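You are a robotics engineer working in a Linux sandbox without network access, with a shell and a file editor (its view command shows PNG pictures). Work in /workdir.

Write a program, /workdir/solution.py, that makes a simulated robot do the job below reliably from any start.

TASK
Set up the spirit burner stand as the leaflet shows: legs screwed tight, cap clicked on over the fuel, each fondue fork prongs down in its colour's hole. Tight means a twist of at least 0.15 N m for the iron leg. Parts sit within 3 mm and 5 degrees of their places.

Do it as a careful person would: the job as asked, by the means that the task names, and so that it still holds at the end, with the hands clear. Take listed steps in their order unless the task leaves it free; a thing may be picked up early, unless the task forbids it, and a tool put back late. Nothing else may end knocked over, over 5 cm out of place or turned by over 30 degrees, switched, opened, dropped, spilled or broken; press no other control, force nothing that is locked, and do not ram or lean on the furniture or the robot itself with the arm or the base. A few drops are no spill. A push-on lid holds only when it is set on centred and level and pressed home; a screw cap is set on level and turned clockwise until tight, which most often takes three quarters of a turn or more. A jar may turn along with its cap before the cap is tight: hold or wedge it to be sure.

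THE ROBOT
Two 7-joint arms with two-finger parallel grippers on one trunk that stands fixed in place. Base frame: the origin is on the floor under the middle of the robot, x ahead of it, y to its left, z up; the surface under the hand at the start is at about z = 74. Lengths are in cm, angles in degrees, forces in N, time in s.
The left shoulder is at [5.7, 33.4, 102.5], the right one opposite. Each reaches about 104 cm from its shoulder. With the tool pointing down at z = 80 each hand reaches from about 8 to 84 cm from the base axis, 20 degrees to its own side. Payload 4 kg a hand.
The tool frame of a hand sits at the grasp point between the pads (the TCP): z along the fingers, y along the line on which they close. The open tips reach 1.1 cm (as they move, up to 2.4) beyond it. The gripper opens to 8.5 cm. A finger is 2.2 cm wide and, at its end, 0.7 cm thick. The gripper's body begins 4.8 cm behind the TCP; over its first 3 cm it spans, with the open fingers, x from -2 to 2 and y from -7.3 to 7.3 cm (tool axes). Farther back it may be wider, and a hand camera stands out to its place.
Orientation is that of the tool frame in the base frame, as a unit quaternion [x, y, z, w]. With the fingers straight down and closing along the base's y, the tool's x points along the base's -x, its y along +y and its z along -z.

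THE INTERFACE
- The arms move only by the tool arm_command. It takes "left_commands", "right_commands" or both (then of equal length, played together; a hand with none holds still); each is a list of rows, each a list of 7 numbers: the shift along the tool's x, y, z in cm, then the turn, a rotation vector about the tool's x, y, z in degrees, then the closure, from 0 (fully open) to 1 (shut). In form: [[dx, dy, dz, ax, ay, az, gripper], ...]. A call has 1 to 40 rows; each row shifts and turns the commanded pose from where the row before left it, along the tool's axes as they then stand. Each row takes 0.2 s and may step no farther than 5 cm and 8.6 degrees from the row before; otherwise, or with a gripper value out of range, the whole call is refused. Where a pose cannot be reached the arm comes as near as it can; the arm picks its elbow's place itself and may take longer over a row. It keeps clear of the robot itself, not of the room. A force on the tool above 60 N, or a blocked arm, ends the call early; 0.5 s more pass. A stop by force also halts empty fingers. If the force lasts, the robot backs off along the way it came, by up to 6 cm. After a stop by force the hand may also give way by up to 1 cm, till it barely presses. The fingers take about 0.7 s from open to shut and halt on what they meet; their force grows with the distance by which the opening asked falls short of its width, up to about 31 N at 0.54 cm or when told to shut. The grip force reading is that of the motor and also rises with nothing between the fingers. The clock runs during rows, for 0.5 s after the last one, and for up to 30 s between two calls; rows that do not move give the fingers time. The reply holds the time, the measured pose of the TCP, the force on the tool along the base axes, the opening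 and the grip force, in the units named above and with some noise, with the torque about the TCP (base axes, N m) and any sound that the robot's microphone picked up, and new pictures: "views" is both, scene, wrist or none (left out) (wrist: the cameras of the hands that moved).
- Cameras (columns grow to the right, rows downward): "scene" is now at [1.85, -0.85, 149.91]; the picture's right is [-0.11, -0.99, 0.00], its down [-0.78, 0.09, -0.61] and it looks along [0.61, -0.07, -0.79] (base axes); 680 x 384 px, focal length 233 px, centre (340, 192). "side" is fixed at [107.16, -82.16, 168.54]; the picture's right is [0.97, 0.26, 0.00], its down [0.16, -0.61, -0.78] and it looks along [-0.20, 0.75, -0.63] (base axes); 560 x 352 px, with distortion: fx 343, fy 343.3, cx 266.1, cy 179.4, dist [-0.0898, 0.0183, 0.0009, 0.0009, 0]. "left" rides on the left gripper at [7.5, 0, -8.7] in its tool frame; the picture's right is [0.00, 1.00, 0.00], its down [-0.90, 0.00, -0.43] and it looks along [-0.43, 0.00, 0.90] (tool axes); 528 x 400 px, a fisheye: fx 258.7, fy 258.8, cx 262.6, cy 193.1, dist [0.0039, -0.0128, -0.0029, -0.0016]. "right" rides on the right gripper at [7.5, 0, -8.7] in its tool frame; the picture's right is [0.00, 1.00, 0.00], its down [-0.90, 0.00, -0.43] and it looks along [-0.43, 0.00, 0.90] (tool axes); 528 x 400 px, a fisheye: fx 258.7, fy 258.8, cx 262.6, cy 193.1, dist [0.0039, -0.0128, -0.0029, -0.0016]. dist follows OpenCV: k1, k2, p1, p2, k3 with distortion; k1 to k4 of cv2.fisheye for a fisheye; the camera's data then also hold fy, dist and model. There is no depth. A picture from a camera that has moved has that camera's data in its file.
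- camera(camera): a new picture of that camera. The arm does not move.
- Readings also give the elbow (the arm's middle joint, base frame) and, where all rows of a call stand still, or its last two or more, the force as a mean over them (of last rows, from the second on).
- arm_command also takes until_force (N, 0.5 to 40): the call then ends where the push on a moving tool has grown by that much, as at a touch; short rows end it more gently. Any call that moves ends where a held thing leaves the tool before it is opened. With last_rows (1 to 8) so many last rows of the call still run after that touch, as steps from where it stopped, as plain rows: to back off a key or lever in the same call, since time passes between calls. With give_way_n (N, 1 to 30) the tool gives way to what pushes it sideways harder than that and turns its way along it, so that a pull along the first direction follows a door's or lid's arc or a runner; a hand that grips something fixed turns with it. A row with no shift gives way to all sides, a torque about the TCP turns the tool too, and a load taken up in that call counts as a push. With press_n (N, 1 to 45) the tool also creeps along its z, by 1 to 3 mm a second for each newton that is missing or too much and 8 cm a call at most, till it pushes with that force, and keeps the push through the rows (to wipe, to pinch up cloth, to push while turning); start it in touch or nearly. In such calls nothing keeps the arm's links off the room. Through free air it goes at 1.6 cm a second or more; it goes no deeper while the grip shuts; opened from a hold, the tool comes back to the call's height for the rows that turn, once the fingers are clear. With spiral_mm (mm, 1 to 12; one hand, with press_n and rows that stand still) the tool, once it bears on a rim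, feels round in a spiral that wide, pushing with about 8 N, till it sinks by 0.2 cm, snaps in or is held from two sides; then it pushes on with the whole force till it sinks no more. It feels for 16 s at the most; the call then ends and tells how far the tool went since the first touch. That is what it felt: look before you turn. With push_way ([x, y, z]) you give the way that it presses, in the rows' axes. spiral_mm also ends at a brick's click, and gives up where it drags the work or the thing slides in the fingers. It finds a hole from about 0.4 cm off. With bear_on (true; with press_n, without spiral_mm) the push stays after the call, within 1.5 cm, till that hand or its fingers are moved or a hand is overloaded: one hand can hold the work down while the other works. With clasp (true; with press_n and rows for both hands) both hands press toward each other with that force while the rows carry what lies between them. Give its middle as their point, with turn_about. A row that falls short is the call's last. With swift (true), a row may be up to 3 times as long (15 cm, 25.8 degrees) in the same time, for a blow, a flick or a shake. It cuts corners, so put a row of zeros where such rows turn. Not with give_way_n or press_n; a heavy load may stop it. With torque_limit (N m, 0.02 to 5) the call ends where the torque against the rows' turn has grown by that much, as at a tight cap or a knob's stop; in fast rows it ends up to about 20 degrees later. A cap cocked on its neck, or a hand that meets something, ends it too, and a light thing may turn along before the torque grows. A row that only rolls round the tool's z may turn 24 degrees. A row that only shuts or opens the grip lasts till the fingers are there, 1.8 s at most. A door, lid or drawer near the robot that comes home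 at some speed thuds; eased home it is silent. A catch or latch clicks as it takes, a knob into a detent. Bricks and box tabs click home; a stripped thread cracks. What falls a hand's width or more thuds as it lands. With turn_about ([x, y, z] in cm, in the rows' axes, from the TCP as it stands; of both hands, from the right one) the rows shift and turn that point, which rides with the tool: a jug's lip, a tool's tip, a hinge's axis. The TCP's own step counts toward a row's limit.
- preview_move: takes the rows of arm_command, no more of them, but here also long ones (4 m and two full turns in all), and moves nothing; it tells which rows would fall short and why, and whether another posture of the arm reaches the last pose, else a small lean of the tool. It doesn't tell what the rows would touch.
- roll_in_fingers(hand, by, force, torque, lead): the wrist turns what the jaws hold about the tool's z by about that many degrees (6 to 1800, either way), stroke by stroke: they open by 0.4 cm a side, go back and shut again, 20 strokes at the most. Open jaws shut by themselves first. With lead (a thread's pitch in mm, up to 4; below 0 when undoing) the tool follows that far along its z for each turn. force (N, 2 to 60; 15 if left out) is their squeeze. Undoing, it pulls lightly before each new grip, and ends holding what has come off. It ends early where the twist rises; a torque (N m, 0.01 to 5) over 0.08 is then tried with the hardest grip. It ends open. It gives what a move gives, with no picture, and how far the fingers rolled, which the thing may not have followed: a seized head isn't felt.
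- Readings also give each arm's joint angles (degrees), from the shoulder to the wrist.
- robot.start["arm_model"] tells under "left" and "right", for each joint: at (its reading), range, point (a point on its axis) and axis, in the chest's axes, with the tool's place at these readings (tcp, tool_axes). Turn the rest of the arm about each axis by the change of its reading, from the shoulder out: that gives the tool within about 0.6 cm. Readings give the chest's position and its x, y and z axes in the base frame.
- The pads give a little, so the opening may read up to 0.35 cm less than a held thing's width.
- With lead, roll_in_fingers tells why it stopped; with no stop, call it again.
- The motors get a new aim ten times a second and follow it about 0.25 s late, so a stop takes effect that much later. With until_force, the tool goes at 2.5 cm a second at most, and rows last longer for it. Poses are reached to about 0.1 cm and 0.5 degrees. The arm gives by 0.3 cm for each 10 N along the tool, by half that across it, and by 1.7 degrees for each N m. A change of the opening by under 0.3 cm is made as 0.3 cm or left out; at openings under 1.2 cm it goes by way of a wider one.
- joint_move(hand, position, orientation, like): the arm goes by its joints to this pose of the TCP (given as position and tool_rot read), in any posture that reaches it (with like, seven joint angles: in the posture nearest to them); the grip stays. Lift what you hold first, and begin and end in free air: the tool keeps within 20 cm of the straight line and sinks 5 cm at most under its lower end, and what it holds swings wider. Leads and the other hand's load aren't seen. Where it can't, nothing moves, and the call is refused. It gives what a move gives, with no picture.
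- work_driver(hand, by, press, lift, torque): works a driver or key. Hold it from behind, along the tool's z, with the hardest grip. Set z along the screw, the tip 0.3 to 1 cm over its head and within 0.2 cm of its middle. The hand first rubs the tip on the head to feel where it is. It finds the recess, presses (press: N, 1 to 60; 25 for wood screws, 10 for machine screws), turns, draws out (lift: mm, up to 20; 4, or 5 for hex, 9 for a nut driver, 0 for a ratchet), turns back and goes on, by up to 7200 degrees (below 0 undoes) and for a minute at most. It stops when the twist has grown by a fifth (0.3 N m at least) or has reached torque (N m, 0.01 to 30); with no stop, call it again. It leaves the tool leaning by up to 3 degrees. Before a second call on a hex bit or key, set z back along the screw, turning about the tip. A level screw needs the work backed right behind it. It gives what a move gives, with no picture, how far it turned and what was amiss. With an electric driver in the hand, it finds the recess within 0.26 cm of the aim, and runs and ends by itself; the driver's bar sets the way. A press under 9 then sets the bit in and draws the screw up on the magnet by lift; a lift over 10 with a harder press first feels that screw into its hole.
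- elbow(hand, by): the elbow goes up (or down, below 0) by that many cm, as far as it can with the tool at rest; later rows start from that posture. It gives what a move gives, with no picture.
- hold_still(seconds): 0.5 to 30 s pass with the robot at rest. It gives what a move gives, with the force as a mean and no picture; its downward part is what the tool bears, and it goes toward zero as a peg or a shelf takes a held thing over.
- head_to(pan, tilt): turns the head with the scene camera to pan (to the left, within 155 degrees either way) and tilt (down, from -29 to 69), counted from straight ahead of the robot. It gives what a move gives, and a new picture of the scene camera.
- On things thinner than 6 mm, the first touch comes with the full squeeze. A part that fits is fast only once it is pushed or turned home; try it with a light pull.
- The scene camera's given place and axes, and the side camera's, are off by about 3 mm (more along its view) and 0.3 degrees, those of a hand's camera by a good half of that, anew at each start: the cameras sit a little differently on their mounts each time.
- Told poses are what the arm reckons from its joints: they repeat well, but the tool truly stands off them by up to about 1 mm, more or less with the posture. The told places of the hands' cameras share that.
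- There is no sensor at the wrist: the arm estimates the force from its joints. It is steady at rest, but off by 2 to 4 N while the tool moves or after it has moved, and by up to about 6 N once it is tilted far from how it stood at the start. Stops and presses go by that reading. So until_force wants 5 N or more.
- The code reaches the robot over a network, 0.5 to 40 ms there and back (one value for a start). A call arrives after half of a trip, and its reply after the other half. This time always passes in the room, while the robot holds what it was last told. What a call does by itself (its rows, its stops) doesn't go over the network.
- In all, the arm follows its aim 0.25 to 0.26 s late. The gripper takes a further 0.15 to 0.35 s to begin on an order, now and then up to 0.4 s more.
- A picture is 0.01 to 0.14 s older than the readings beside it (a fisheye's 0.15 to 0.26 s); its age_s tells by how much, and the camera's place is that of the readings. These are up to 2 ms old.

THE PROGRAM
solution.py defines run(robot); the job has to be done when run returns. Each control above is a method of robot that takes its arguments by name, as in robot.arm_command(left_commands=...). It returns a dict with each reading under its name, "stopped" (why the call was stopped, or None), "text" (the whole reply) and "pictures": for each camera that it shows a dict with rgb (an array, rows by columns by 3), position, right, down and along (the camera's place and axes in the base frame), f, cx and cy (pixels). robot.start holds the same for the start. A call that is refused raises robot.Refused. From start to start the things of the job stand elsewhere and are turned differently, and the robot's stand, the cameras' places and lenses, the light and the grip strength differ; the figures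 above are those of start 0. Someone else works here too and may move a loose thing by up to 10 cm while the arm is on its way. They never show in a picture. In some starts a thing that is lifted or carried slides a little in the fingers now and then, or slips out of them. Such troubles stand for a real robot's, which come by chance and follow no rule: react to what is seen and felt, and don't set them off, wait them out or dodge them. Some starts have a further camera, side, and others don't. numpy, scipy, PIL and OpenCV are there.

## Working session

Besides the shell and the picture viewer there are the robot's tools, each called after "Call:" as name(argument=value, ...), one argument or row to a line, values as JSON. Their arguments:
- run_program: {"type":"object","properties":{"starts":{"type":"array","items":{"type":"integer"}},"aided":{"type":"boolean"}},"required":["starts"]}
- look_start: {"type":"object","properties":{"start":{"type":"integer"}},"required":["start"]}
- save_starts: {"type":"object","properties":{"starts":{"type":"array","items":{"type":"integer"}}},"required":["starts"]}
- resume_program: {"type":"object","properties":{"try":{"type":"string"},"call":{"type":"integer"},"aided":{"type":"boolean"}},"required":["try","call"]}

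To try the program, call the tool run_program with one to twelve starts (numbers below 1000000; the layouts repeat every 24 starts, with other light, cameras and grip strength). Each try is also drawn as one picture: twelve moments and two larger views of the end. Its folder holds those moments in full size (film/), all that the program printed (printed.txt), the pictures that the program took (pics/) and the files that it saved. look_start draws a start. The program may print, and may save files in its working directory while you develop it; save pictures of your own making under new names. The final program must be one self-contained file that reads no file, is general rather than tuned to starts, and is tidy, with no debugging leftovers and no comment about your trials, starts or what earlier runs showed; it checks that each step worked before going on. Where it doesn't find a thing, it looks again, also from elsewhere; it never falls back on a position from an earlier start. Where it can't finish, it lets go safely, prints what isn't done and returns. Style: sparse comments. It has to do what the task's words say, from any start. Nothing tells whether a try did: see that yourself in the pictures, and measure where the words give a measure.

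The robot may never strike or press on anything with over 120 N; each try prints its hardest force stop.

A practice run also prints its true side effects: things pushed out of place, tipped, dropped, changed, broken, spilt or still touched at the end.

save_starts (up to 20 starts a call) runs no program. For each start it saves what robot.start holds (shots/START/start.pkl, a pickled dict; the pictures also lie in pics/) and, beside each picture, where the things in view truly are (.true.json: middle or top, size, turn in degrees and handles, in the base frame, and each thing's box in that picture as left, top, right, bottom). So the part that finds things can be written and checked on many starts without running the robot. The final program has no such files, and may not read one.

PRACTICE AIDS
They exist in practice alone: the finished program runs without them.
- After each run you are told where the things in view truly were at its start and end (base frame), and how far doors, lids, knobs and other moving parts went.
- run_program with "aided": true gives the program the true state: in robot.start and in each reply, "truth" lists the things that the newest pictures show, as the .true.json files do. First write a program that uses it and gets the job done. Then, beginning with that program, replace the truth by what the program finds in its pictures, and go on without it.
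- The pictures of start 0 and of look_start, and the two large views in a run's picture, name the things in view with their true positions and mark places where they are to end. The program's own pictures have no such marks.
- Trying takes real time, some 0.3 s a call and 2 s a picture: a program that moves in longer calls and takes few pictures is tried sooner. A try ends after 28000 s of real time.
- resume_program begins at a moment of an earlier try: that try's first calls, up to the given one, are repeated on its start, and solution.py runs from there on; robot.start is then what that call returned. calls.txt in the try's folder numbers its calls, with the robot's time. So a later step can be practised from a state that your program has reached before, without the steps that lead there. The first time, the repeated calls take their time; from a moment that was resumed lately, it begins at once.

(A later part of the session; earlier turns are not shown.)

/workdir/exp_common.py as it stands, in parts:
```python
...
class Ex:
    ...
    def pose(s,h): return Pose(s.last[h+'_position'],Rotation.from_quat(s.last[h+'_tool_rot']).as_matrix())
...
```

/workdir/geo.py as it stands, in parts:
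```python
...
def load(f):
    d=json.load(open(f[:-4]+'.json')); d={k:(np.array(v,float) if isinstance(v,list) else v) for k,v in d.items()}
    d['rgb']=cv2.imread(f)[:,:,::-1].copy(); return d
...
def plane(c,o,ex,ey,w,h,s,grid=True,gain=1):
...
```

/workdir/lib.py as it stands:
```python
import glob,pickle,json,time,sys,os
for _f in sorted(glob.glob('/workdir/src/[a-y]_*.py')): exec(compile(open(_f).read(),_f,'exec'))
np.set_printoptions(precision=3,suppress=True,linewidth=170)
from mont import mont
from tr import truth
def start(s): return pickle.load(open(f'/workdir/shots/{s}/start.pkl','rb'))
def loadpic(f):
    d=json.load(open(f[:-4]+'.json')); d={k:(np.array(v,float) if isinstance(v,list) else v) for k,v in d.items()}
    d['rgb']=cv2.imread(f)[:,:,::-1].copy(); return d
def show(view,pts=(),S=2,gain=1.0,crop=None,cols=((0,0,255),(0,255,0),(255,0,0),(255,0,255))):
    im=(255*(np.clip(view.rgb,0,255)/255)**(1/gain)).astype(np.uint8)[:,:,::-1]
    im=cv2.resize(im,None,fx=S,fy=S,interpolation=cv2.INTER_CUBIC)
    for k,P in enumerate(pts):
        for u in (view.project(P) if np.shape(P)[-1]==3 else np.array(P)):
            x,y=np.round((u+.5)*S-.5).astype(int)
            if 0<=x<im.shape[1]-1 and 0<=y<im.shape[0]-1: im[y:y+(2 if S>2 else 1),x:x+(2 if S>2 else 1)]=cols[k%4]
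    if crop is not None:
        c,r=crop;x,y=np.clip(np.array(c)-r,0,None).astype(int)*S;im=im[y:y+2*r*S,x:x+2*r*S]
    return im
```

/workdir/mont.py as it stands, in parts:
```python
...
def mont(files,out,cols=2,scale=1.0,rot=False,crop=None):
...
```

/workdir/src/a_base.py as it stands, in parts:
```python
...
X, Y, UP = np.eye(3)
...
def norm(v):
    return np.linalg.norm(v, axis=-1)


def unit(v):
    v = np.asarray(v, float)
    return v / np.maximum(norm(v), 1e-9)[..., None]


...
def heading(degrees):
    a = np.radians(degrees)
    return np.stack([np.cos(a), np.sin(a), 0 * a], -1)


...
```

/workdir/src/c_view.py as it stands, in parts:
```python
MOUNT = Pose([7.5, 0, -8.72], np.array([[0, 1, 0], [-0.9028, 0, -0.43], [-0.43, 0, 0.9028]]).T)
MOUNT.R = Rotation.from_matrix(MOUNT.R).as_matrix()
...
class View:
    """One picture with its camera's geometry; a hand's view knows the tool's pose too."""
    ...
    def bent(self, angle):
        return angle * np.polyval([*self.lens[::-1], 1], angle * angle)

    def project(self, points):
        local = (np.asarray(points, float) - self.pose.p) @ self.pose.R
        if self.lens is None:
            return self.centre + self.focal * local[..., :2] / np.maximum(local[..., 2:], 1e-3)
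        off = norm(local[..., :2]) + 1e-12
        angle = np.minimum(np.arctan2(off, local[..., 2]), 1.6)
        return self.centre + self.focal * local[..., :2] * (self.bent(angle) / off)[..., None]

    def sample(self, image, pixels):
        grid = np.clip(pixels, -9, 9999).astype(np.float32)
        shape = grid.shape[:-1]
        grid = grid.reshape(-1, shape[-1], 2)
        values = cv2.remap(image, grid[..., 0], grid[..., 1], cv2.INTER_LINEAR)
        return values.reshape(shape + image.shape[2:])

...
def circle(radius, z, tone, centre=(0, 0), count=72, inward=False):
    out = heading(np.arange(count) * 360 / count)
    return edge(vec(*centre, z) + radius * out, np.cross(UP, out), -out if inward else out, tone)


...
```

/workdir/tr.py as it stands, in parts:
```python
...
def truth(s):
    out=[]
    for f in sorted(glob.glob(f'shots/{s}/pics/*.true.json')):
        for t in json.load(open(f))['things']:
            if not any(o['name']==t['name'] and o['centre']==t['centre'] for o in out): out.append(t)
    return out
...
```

View /workdir/start0/pics/000_scene.png

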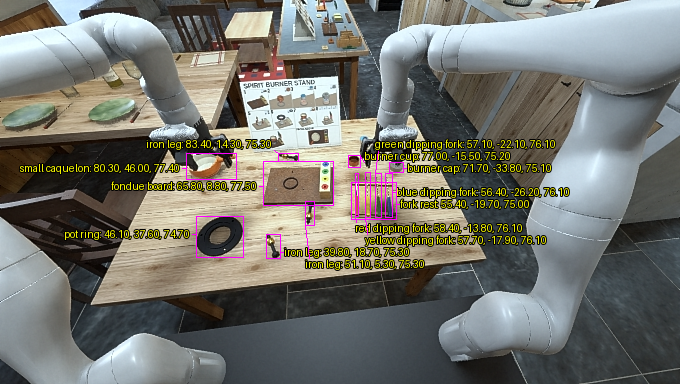

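View /workdir/start0/pics/000_side.png

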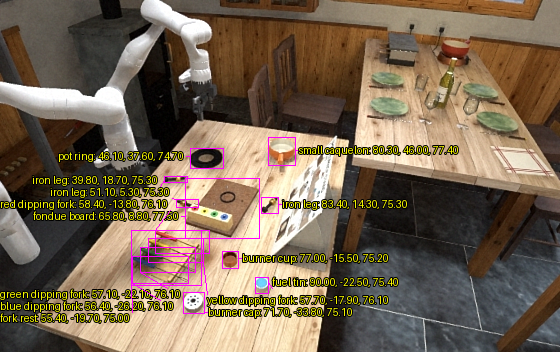

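```bash
cd /workdir; ls runs runs/005_start10/pics runs/004_start10/pics; cat tr.py mont.py lp.py; python -c "
from lib import *
for s in range(24):
    T=truth(s)
    print(s,' '.join(f\"{t['name'].split()[-1] if 'fork' not in t['name'] else t['name'].split()[0]}({t['centre'][0]:.0f},{t['centre'][1]:.0f},{t['yaw']:.0f}{'U' if t['name']=='iron leg' and t['tilt']<9 else ''})\" for t in T if t['name'] not in ('yellow dipping fork','green dipping fork','blue dipping fork','red dipping fork')))
"
```

```text
runs:
002_start1
004_start10
005_start10
006_start14
006_start15
006_start39
009_start15
010_start15
011_start15
012_start15
013_start15
014_start15

runs/004_start10/pics:
000_left.json
000_left.png
000_right.json
000_right.png
000_scene.json
000_scene.png
000_side.json
000_side.png
002_left.json
002_left.png
004_left.json
004_left.png
005_left.json
005_left.png
006_left.json
006_left.png
007_left.json
007_left.png
008_left.json
008_left.png
010_left.json
010_left.png
011_left.json
011_left.png
012_left.json
012_left.png

runs/005_start10/pics:
000_left.json
000_left.png
000_right.json
000_right.png
000_scene.json
000_scene.png
000_side.json
000_side.png
003_right.json
003_right.png
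005_right.json
005_right.png
006_right.json
006_right.png
007_right.json
007_right.png
010_right.json
010_right.png
011_right.json
011_right.png
012_right.json
012_right.png
014_right.json
014_right.png
015_right.json
015_right.png
017_right.json
017_right.png
018_right.json
018_right.png
021_right.json
021_right.png
023_right.json
023_right.png
024_right.json
024_right.png
025_right.json
025_right.png
027_right.json
027_right.png
028_right.json
028_right.png
029_right.json
029_right.png
033_left.json
033_left.png
035_left.json
035_left.png
036_left.json
036_left.png
037_left.json
037_left.png
040_left.json
040_left.png
041_left.json
041_left.png
044_left.json
044_left.png
047_left.json
047_left.png
import json,glob,pickle
def truth(s):
    out=[]
    for f in sorted(glob.glob(f'shots/{s}/pics/*.true.json')):
        for t in json.load(open(f))['things']:
            if not any(o['name']==t['name'] and o['centre']==t['centre'] for o in out): out.append(t)
    return out
if __name__=='__main__':
  for s in range(24):
    T=truth(s)
    d=pickle.load(open(f'shots/{s}/start.pkl','rb'))
    print(s, d['left_position'][:2],d['right_position'][:2],d['head pan, tilt'], 'side' in d['pictures'])
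    print('   ', '; '.join(f"{t['name'].replace('dipping fork','').replace('burner ','')} {t['centre'][0]:.0f},{t['centre'][1]:.0f}@{t['yaw']:.0f}" for t in sorted(T,key=lambda t:t['name'])))
import sys,cv2,numpy as np
def mont(files,out,cols=2,scale=1.0,rot=False,crop=None):
    ims=[]
    for f in files:
        im=cv2.imread(f) if isinstance(f,str) else f
        if crop: im=im[crop[1]:crop[3],crop[0]:crop[2]]
        if rot: im=im[::-1,::-1]
        im=cv2.resize(np.ascontiguousarray(im),None,fx=scale,fy=scale,interpolation=cv2.INTER_CUBIC)
        if isinstance(f,str): cv2.putText(im,f.split('/')[-1][:-4],(5,15),0,.5,(0,255,255),1)
        ims.append(im)
    H=max(i.shape[0] for i in ims);W=max(i.shape[1] for i in ims)
    ims=[np.pad(i,((0,H-i.shape[0]),(0,W-i.shape[1]),(0,0))) for i in ims]
    while len(ims)%cols: ims.append(np.zeros_like(ims[0]))
    cv2.imwrite(out,np.vstack([np.hstack(ims[i:i+cols]) for i in range(0,len(ims),cols)]))
if __name__=='__main__':
    mont(sys.argv[4:],sys.argv[1],int(sys.argv[2]),float(sys.argv[3]))
import pickle,sys,glob,cv2,numpy as np
from mont import mont
def last(): return sorted(glob.glob('runs/*'))[-1]
def pics(d):
    L=pickle.load(open(d+'/log.pkl','rb'));out=[]
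    for i,(tag,h,r) in enumerate(L):
        for c,p in (r.get('pictures') or {}).items():
            im=p['rgb'][:,:,::-1].copy();cv2.putText(im,f'{i} {tag}',(180,20),0,.6,(0,0,255),2);out.append(im)
    return out
if __name__=='__main__':
    P=pics(last());print(len(P))
    sel=[int(a) for a in sys.argv[1:]] or range(len(P))
    mont([P[i] for i in sel],'v/a.png',3,1)
0 board(66,9,-96) cup(77,-16,-16) tin(90,-22,110) ring(46,38,-126) caquelon(80,46,-80) leg(40,19,48) leg(51,5,-99) leg(83,14,69) cap(72,-34,92) fork(55,-20,-99)
1 board(58,-4,-175) cup(51,20,121) tin(52,28,-75) ring(71,-48,60) caquelon(40,-45,-90) leg(80,-8,-12) leg(73,-30,-171) leg(54,-51,-11) cap(40,31,67) leaflet(31,-10,90) fork(71,23,88)
2 board(63,-2,91) cup(48,3,8) tin(44,24,-71) ring(76,-35,75) caquelon(50,-43,84) leg(78,-2,-111) leg(82,-17,-144) leg(69,-22,144) cap(57,42,-89) leaflet(33,-3,90) fork(72,24,73)
3 board(56,3,8) cup(78,-37,92) tin(80,-16,102) ring(58,41,-94) caquelon(82,41,-45) leg(45,19,104) leg(39,23,-70) leg(57,21,48) cap(59,-44,-179) fork(52,-21,-81)
4 board(60,4,99) cup(55,-43,-16) tin(76,-42,-121) ring(43,35,-13) caquelon(76,34,-88) leg(32,8,48) leg(58,36,-67) leg(77,13,9) cap(82,-28,145) fork(61,-24,-83)
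5 board(71,-6,-89) cup(67,37,-133) tin(80,28,-79) ring(79,-38,-8) caquelon(44,-42,-139) leg(86,11,60) leg(52,2,107) leg(54,-13,-127) cap(53,35,-125) leaflet(36,-4,90) fork(62,19,92)
6 board(70,-4,90) cup(52,-2,-62) tin(74,37,-50) ring(86,-40,-18) caquelon(48,-48,-46) leg(68,-24,-55) leg(52,-13,-127) leg(89,-13,115) cap(46,31,141) leaflet(36,-4,90) fork(66,22,98)
7 board(82,-9,-12) cup(53,9,-4) tin(46,13,-13) ring(66,-48,-4) caquelon(48,-48,95) leg(58,-10,113) leg(55,-22,38) leg(68,-32,13) cap(50,22,-122) leaflet(35,-13,86) fork(72,14,83)
8 board(49,5,-2) cup(72,8,-149) tin(75,-12,151) ring(49,36,78) caquelon(80,49,63) leg(74,26,108) leg(40,20,154) leg(74,16,-7) cap(78,-31,-49) fork(54,-22,-83)
9 board(60,-1,19) cup(48,22,-25) tin(34,25,-77) ring(74,-37,173) caquelon(47,-42,92) leg(84,0,58) leg(62,-34,97) leg(63,-20,159) cap(58,38,-177) leaflet(32,-6,91) fork(70,24,87)
10 board(50,4,-115) cup(72,-28,24) tin(79,-23,-153) ring(58,48,-6) caquelon(81,42,85) leg(73,6,52) leg(52,34,179) leg(72,21,-99) cap(62,-42,-132) fork(53,-24,-85)
11 board(52,10,162) cup(84,-13,-133) tin(49,-29,-110) ring(48,41,-53) caquelon(80,59,114) leg(66,41,81) leg(76,24,-157) leg(83,41,155) cap(68,-33,-137) fork(64,-14,-90)
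12 board(61,0,173) cup(49,17,-164) tin(49,26,101) ring(64,-41,89) caquelon(38,-41,103) leg(90,-21,-4) leg(73,-21,138) leg(55,-18,-105) cap(38,25,-122) leaflet(31,-4,90)
13 board(62,-1,87) cup(41,30,167) tin(76,41,-117) ring(79,-41,-67) caquelon(42,-40,84) leg(86,-5,-52) leg(75,-24,-135) leg(57,-24,-12) cap(46,-2,-125) leaflet(31,-4,90)
14 board(52,2,-82) cup(75,-8,-117) tin(72,-20,-73) ring(47,37,-154) caquelon(83,41,-87) leg(39,22,-29) leg(68,14,-102) leg(70,3,25) cap(80,-33,-138) fork(53,-24,-99)
15 board(46,3,-60) cup(66,-12,-178) tin(75,-32,-68) ring(48,42,84) caquelon(77,43,-70) leg(79,22,84) leg(39,26,-100) leg(49,26,164) cap(53,-40,176) fork(58,-25,-98)
16 board(53,1,97) cup(70,-10,-39) tin(84,-29,-75) ring(46,44,41) caquelon(80,40,173) leg(57,21,59) leg(71,6,168) leg(39,22,129) cap(78,-42,26) fork(57,-25,-86)
17 board(64,-9,90) cup(52,37,-118) tin(70,34,107) ring(65,-33,-177) caquelon(49,-40,-90) leg(81,3,74) leg(83,-26,-59) leg(50,-13,78) cap(30,23,-19) leaflet(36,-4,87) fork(71,19,87)
18 board(54,-2,128) cup(75,-45,-95) tin(88,-36,-123) ring(57,40,27) caquelon(83,40,-19) leg(76,17,109) leg(61,19,-168) leg(77,-4,35) cap(63,-44,65) fork(64,-29,-89)
19 board(62,-3,39) cup(48,20,-145) tin(48,30,8) ring(77,-45,-46) caquelon(50,-42,81) leg(84,-10,33) leg(70,-25,-44) leg(51,-24,77U) cap(38,27,-165) leaflet(33,-4,91) fork(70,27,78)
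20 board(54,-7,-41) cup(74,-50,-74) tin(72,-42,114) ring(62,35,-112) caquelon(86,30,86) leg(57,17,142) leg(43,20,105) leg(70,20,162) cap(76,-32,-129) fork(53,-35,-89)
21 board(55,-6,172) cup(81,-12,136) tin(84,-32,-163) ring(54,42,-31) caquelon(83,36,-102) leg(62,17,161) leg(45,17,170) leg(75,14,-107) cap(60,-46,-41) fork(66,-29,-90)
22 board(60,4,89) cup(77,18,-137) tin(77,-4,41) ring(61,39,-86) caquelon(85,45,123) leg(38,20,-150) leg(65,24,173) leg(42,8,116) cap(75,-38,-9) fork(50,-24,-112)
23 board(62,0,-93) cup(91,-28,-111) tin(79,4,-11) ring(55,41,47) caquelon(81,43,-50) leg(76,20,86) leg(61,25,159) leg(47,-1,98) cap(58,-44,-58) fork(63,-27,-84)
```

```bash
cd /workdir; python -c "
from mont import mont
mont(['runs/005_start10/pics/00%d_right.png'%i for i in (3,5,6,7)],'v/a.png',2,1.5)"; cat runs/005_start10/calls.txt | head -12 | cut -c1-200
```

```text
1 2.1 s arm_command
2 4.2 s arm_command
3 6.8 s arm_command
4 7.6 s arm_command
5 9.1 s arm_command
6 10.0 s arm_command
7 12.3 s arm_command
8 13.9 s arm_command
9 16.2 s arm_command
10 18.1 s arm_command
11 19.5 s arm_command
12 24.0 s arm_command
```

View /workdir/v/a.png

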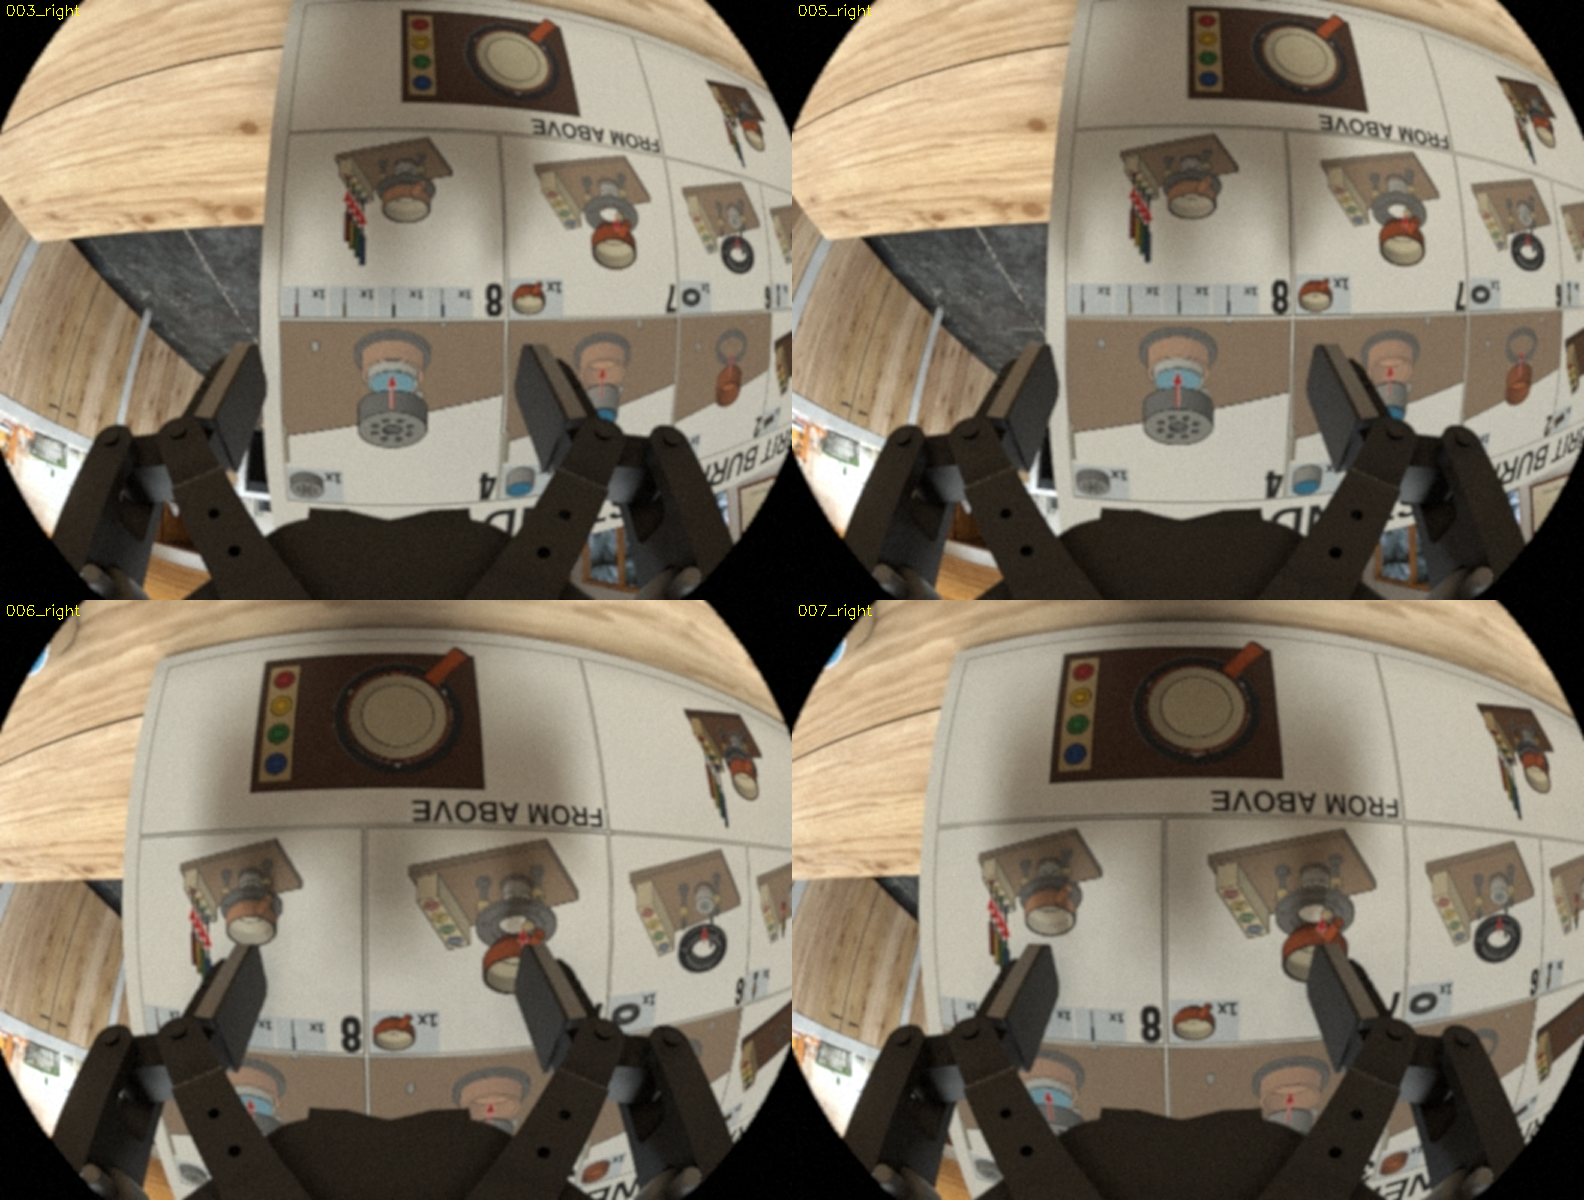

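```bash
cd /workdir; python - <<'E'
import re
s=open('src/c_view.py').read()
s=s.replace("[7.5, 0, -8.72]","[7.505, 0, -8.74]")
s=s.replace('''    def sample(self, image''','''    def rays(self, pixels):
        off = (np.asarray(pixels, float) - self.centre) / self.focal
        if self.lens is None:
            return unit(np.concatenate([off, np.ones_like(off[..., :1])], -1)) @ self.pose.R.T
        angle = radius = norm(off)[..., None] + 1e-9
        for _ in range(8):
            angle = angle * radius / self.bent(angle)
        return np.concatenate([off / radius * np.sin(angle), np.cos(angle)], -1) @ self.pose.R.T

    def on_level(self, pixels, z):
        rays = self.rays(pixels)
        return self.pose.p + rays * (z - self.pose.p[2]) / np.minimum(rays[..., 2:], -1e-3)

    def sample(self, image''')
open('src/c_view.py','w').write(s)
E
cat > t2.py <<'E'
from lib import *
ims=[]
for n,c in ((6,[(264,661),(477,657),(485,788),(250,792)]),(7,[(1065-792,655),(1275-792,649),(1283-792,779),(1050-792,783)])):
    v=View(loadpic(f'runs/005_start10/pics/00{n}_right.png'))
    px=(np.array(c,float)-[0,600]+.5)/1.5-.5
    r=v.rays(px)@v.pose.R; r=r[:,:2]/r[:,2:]
    B=np.array([[13.75,-9.5],[-13.75,-9.5],[-13.75,9.5],[13.75,9.5]])
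    H=cv2.getPerspectiveTransform(B.astype(np.float32),r.astype(np.float32))
    S=25;xs=(np.arange(36*S)+.5)/S-18;ys=13-(np.arange(26*S)+.5)/S
    G=np.stack([*np.meshgrid(xs,ys),np.ones((len(ys),len(xs)))],-1)@H.T
    G/=G[...,2:]
    m=v.project(v.pose@G).astype(np.float32)
    im=cv2.remap(v.rgb,m[...,0],m[...,1],cv2.INTER_CUBIC)
    im=(255*(np.clip(im,0,255)/255)**.6).astype(np.uint8)[:,:,::-1].copy()
    for i in range(-18,18):
        for j in range(-13,13): cv2.circle(im,(int((i+18)*S),int((13-j)*S)),2 if i%5==0 and j%5==0 else 1,(0,255,0),-1)
    ims.append(im)
mont(ims,'v/a.png',2)
E
python t2.py
```

```text
(no output)
```

View /workdir/v/a.png

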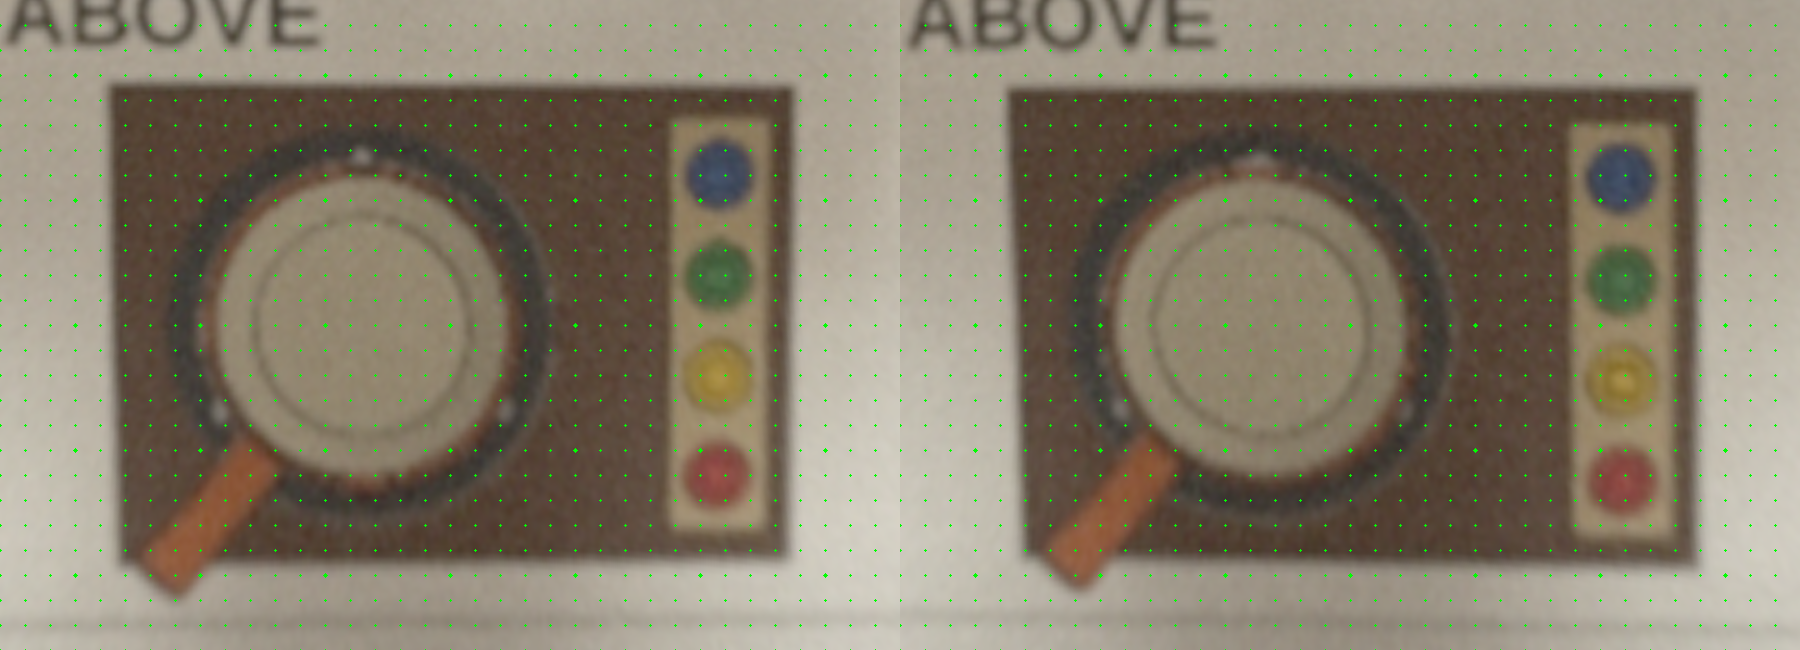

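```bash
cd /workdir; cat > t2.py <<'E'
from lib import *
import geo
ims=[]
for s in (1,2,3,7,19,28,35,44,57):
    c=start(s)['pictures']['scene']
    c={k:(np.array(v,float) if isinstance(v,list) else v) for k,v in c.items()}
    im=geo.plane(c,[62,0,75],[0,-1,0],[1,0,0],150,100,4,grid=False)
    cv2.putText(im,str(s),(5,20),0,.7,(0,255,255),2);ims.append(im)
mont(ims,'v/a.png',3)
E
python t2.py
```

```text
(no output)
```

View /workdir/v/a.png

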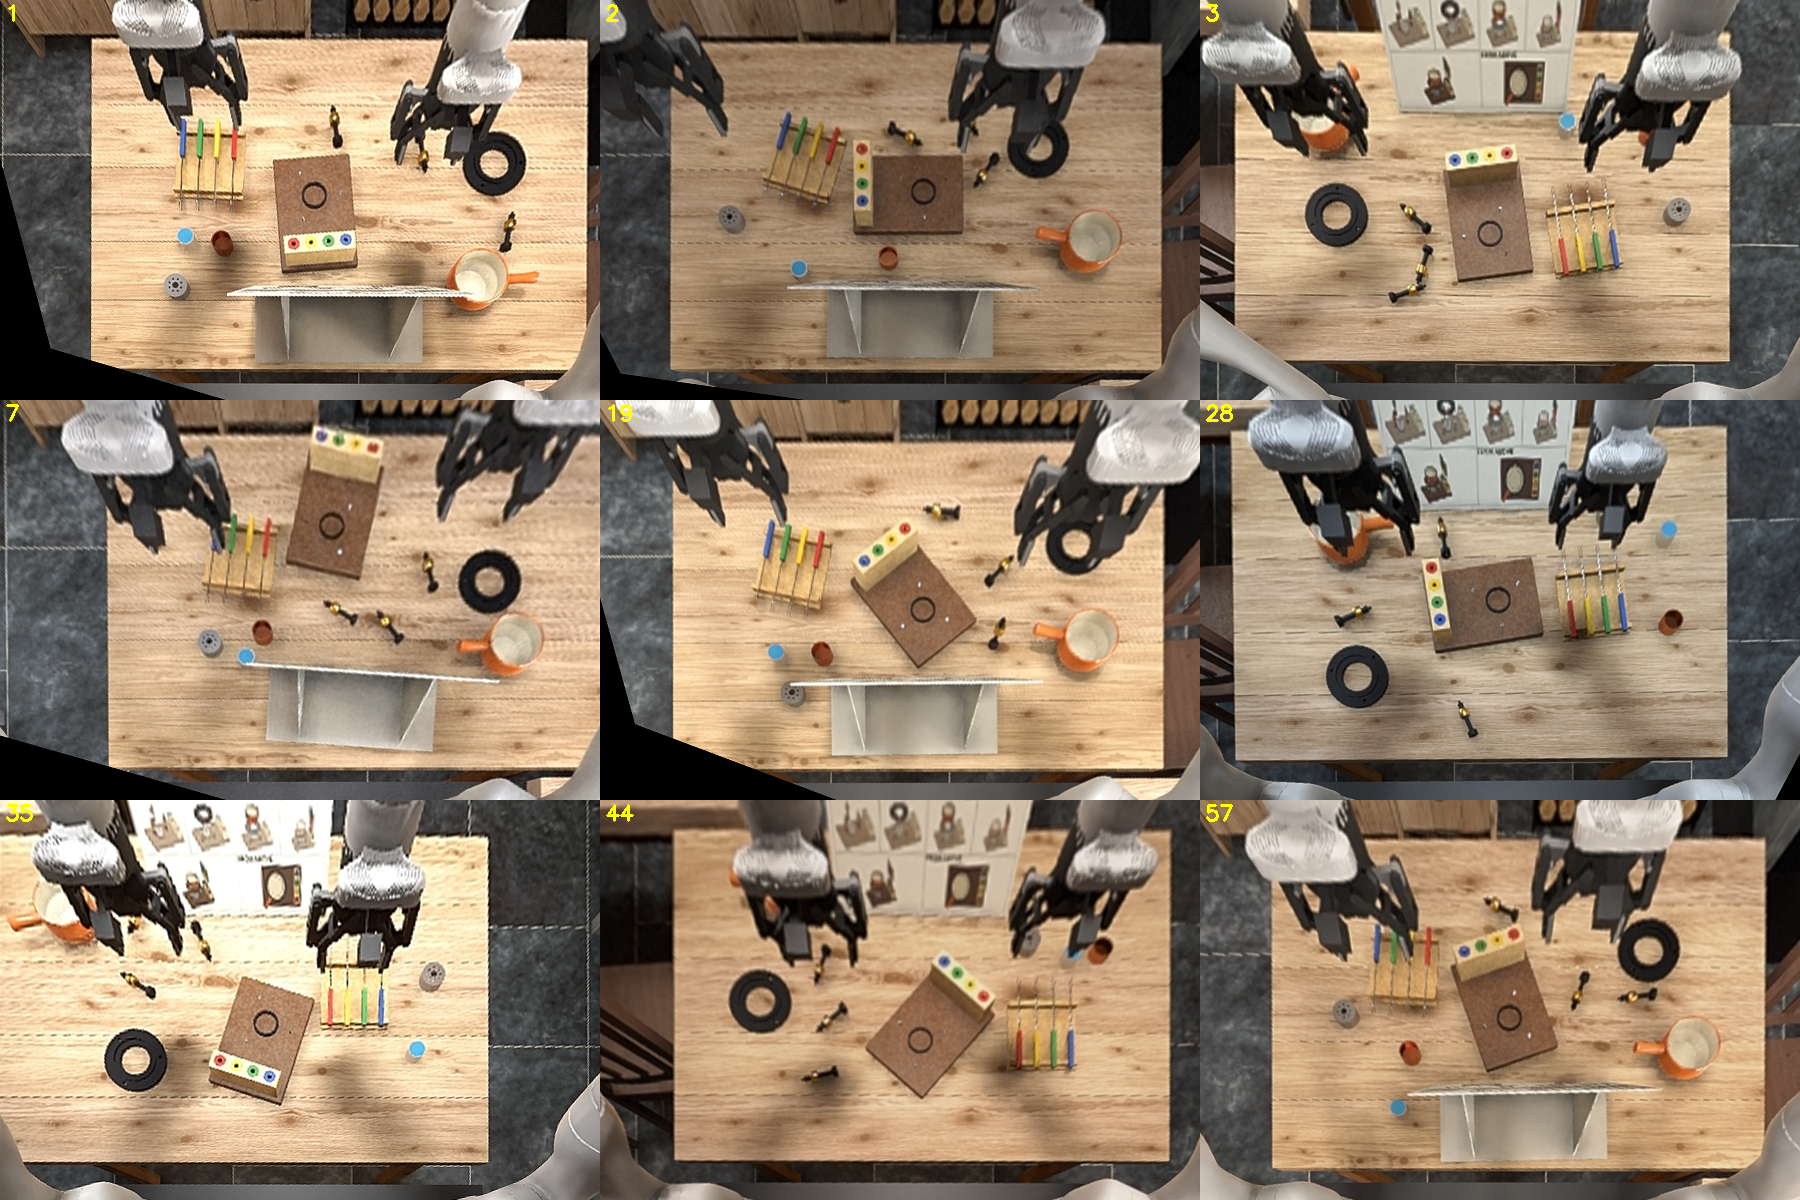

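```bash
cd /workdir; python -c "
from mont import mont
import glob
F=sorted(glob.glob('runs/005_start10/pics/*t.png'))[6:]
print(len(F))
mont([F[i] for i in (2,4,6,7,9,12,14,16,17,18,19,20)],'v/a.png',4,1)"
```

```text
22
```

View /workdir/v/a.png

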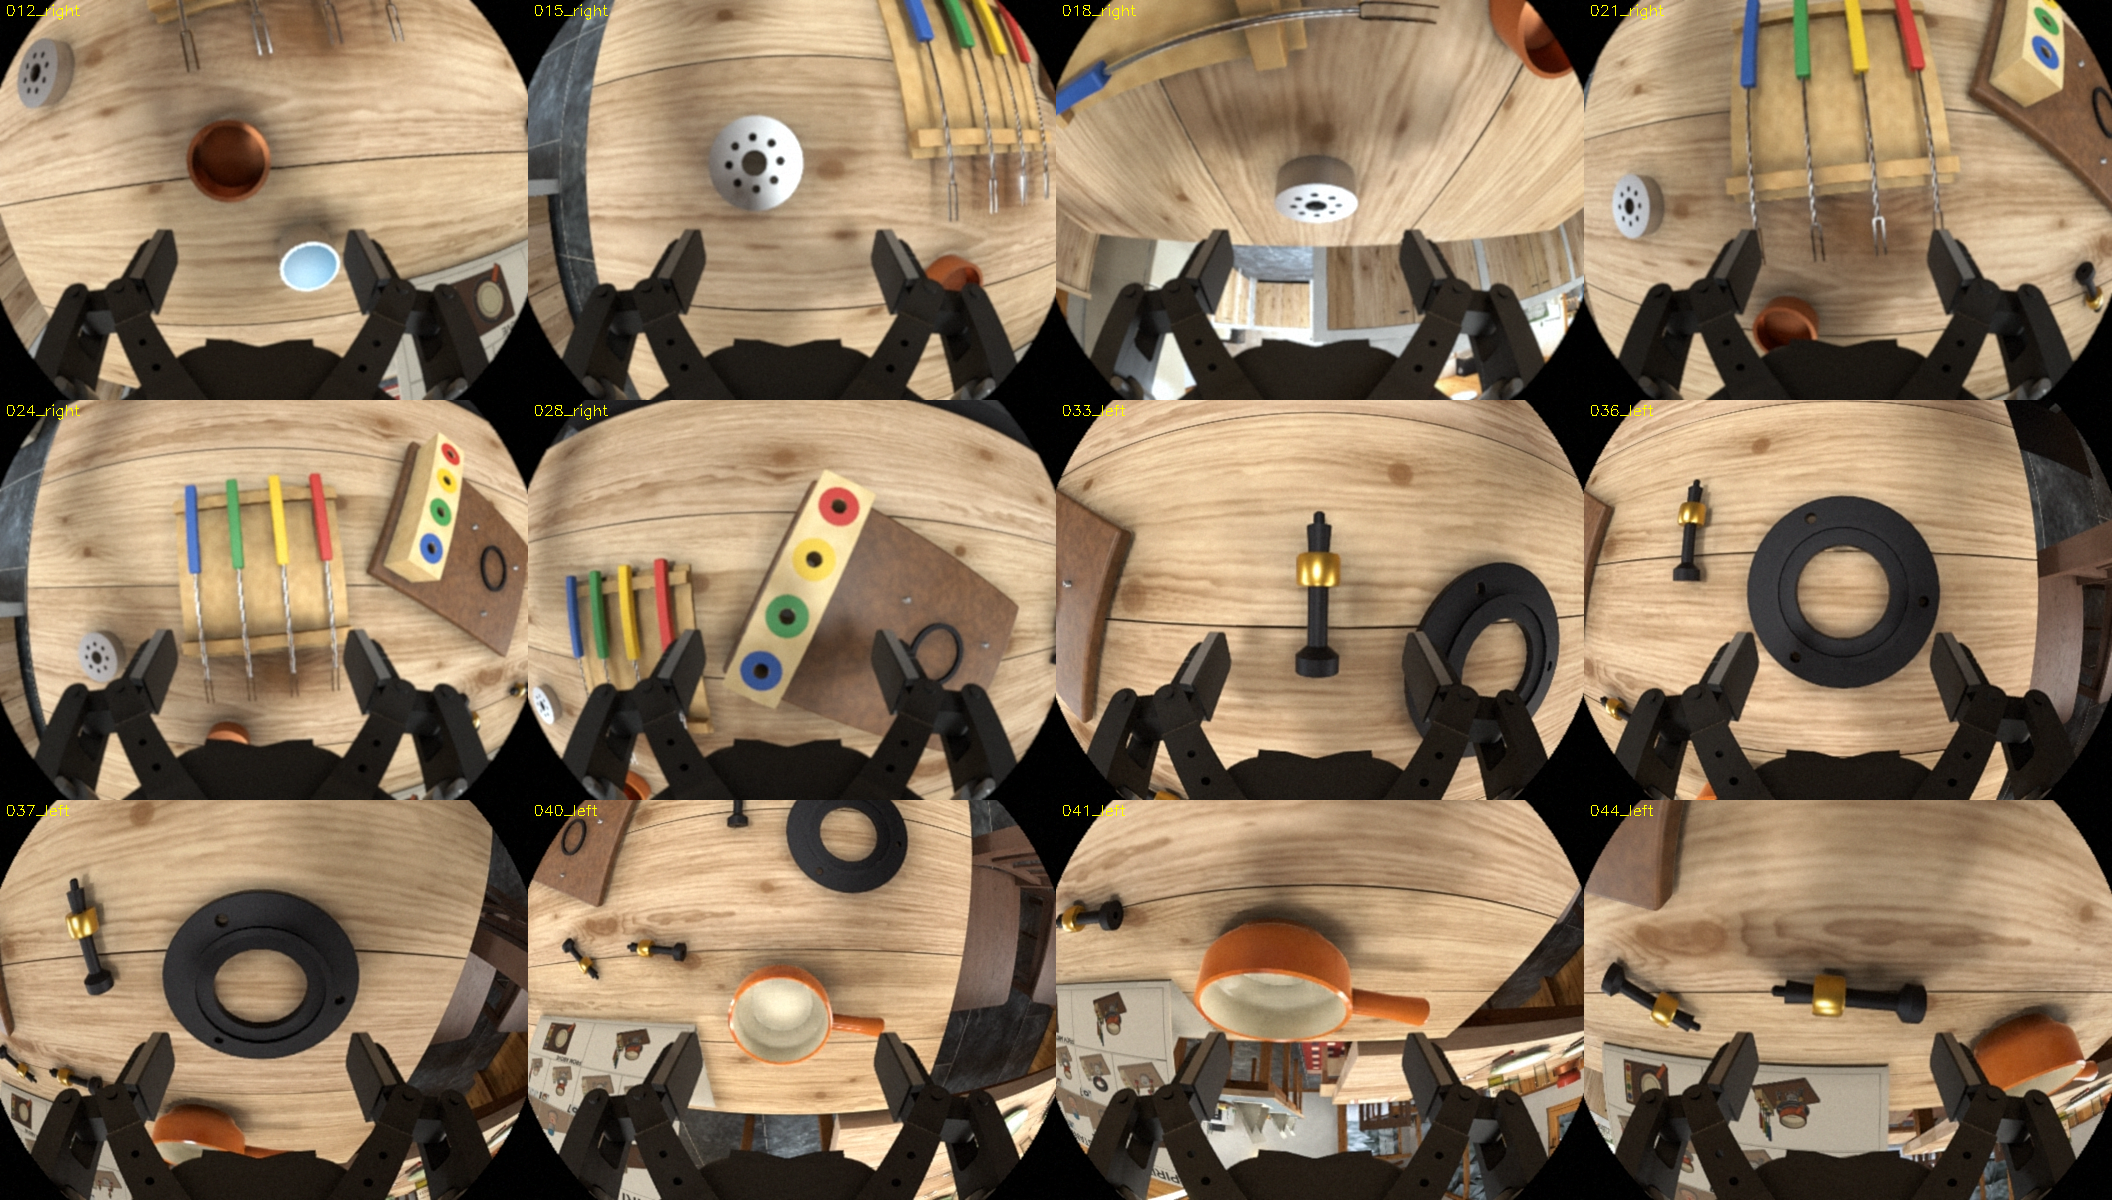

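```bash
cd /workdir; cat > t2.py <<'E'
from lib import *
import geo
T=truth(10)
for t in T:
    if 'fork' in t['name']: print(t)
f=[t for t in T if t['name'].startswith('green')][0];b=[t for t in T if t['name'].startswith('blue')][0]
d=heading(f['yaw']+90);n=np.cross(UP,d)
ims=[]
for k in (21,24,12):
    c=geo.load(f'runs/005_start10/pics/0{k}_right.png')
    ims.append(geo.plane(c,f['centre'],d,n,28,12,34))
c=geo.load(f'runs/005_start10/pics/018_right.png');print(c['position'])
ims.append(geo.plane(c,b['centre'],d,UP,28,12,34))
mont(ims,'v/a.png',2)
E
python t2.py
```

```text
{'name': 'red dipping fork', 'centre': [54.0, -17.5, 76.1], 'size': [1.1, 1.1, 22.0], 'yaw': -85.0, 'tilt': 90, 'foot_top_z': [75.6, 76.7], 'box': [66, 138, 105, 241]}
{'name': 'yellow dipping fork', 'centre': [54.4, -21.7, 76.1], 'size': [1.1, 1.1, 22.0], 'yaw': -85.0, 'tilt': 90, 'foot_top_z': [75.6, 76.7], 'box': [53, 141, 91, 242]}
{'name': 'green dipping fork', 'centre': [54.8, -25.8, 76.1], 'size': [1.1, 1.1, 22.0], 'yaw': -85.0, 'tilt': 90, 'foot_top_z': [75.6, 76.7], 'box': [41, 145, 79, 241]}
{'name': 'blue dipping fork', 'centre': [55.2, -30.0, 76.1], 'size': [1.1, 1.1, 22.0], 'yaw': -85.0, 'tilt': 90, 'foot_top_z': [75.6, 76.7], 'box': [31, 148, 67, 241]}
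{'name': 'fork rest', 'centre': [52.6, -23.9, 75.0], 'size': [17.0, 17.0, 1.9], 'yaw': -85.0, 'tilt': 0, 'foot_top_z': [74.0, 75.9], 'box': [31, 137, 110, 225]}
[ 62.24 -26.66  84.12]
```

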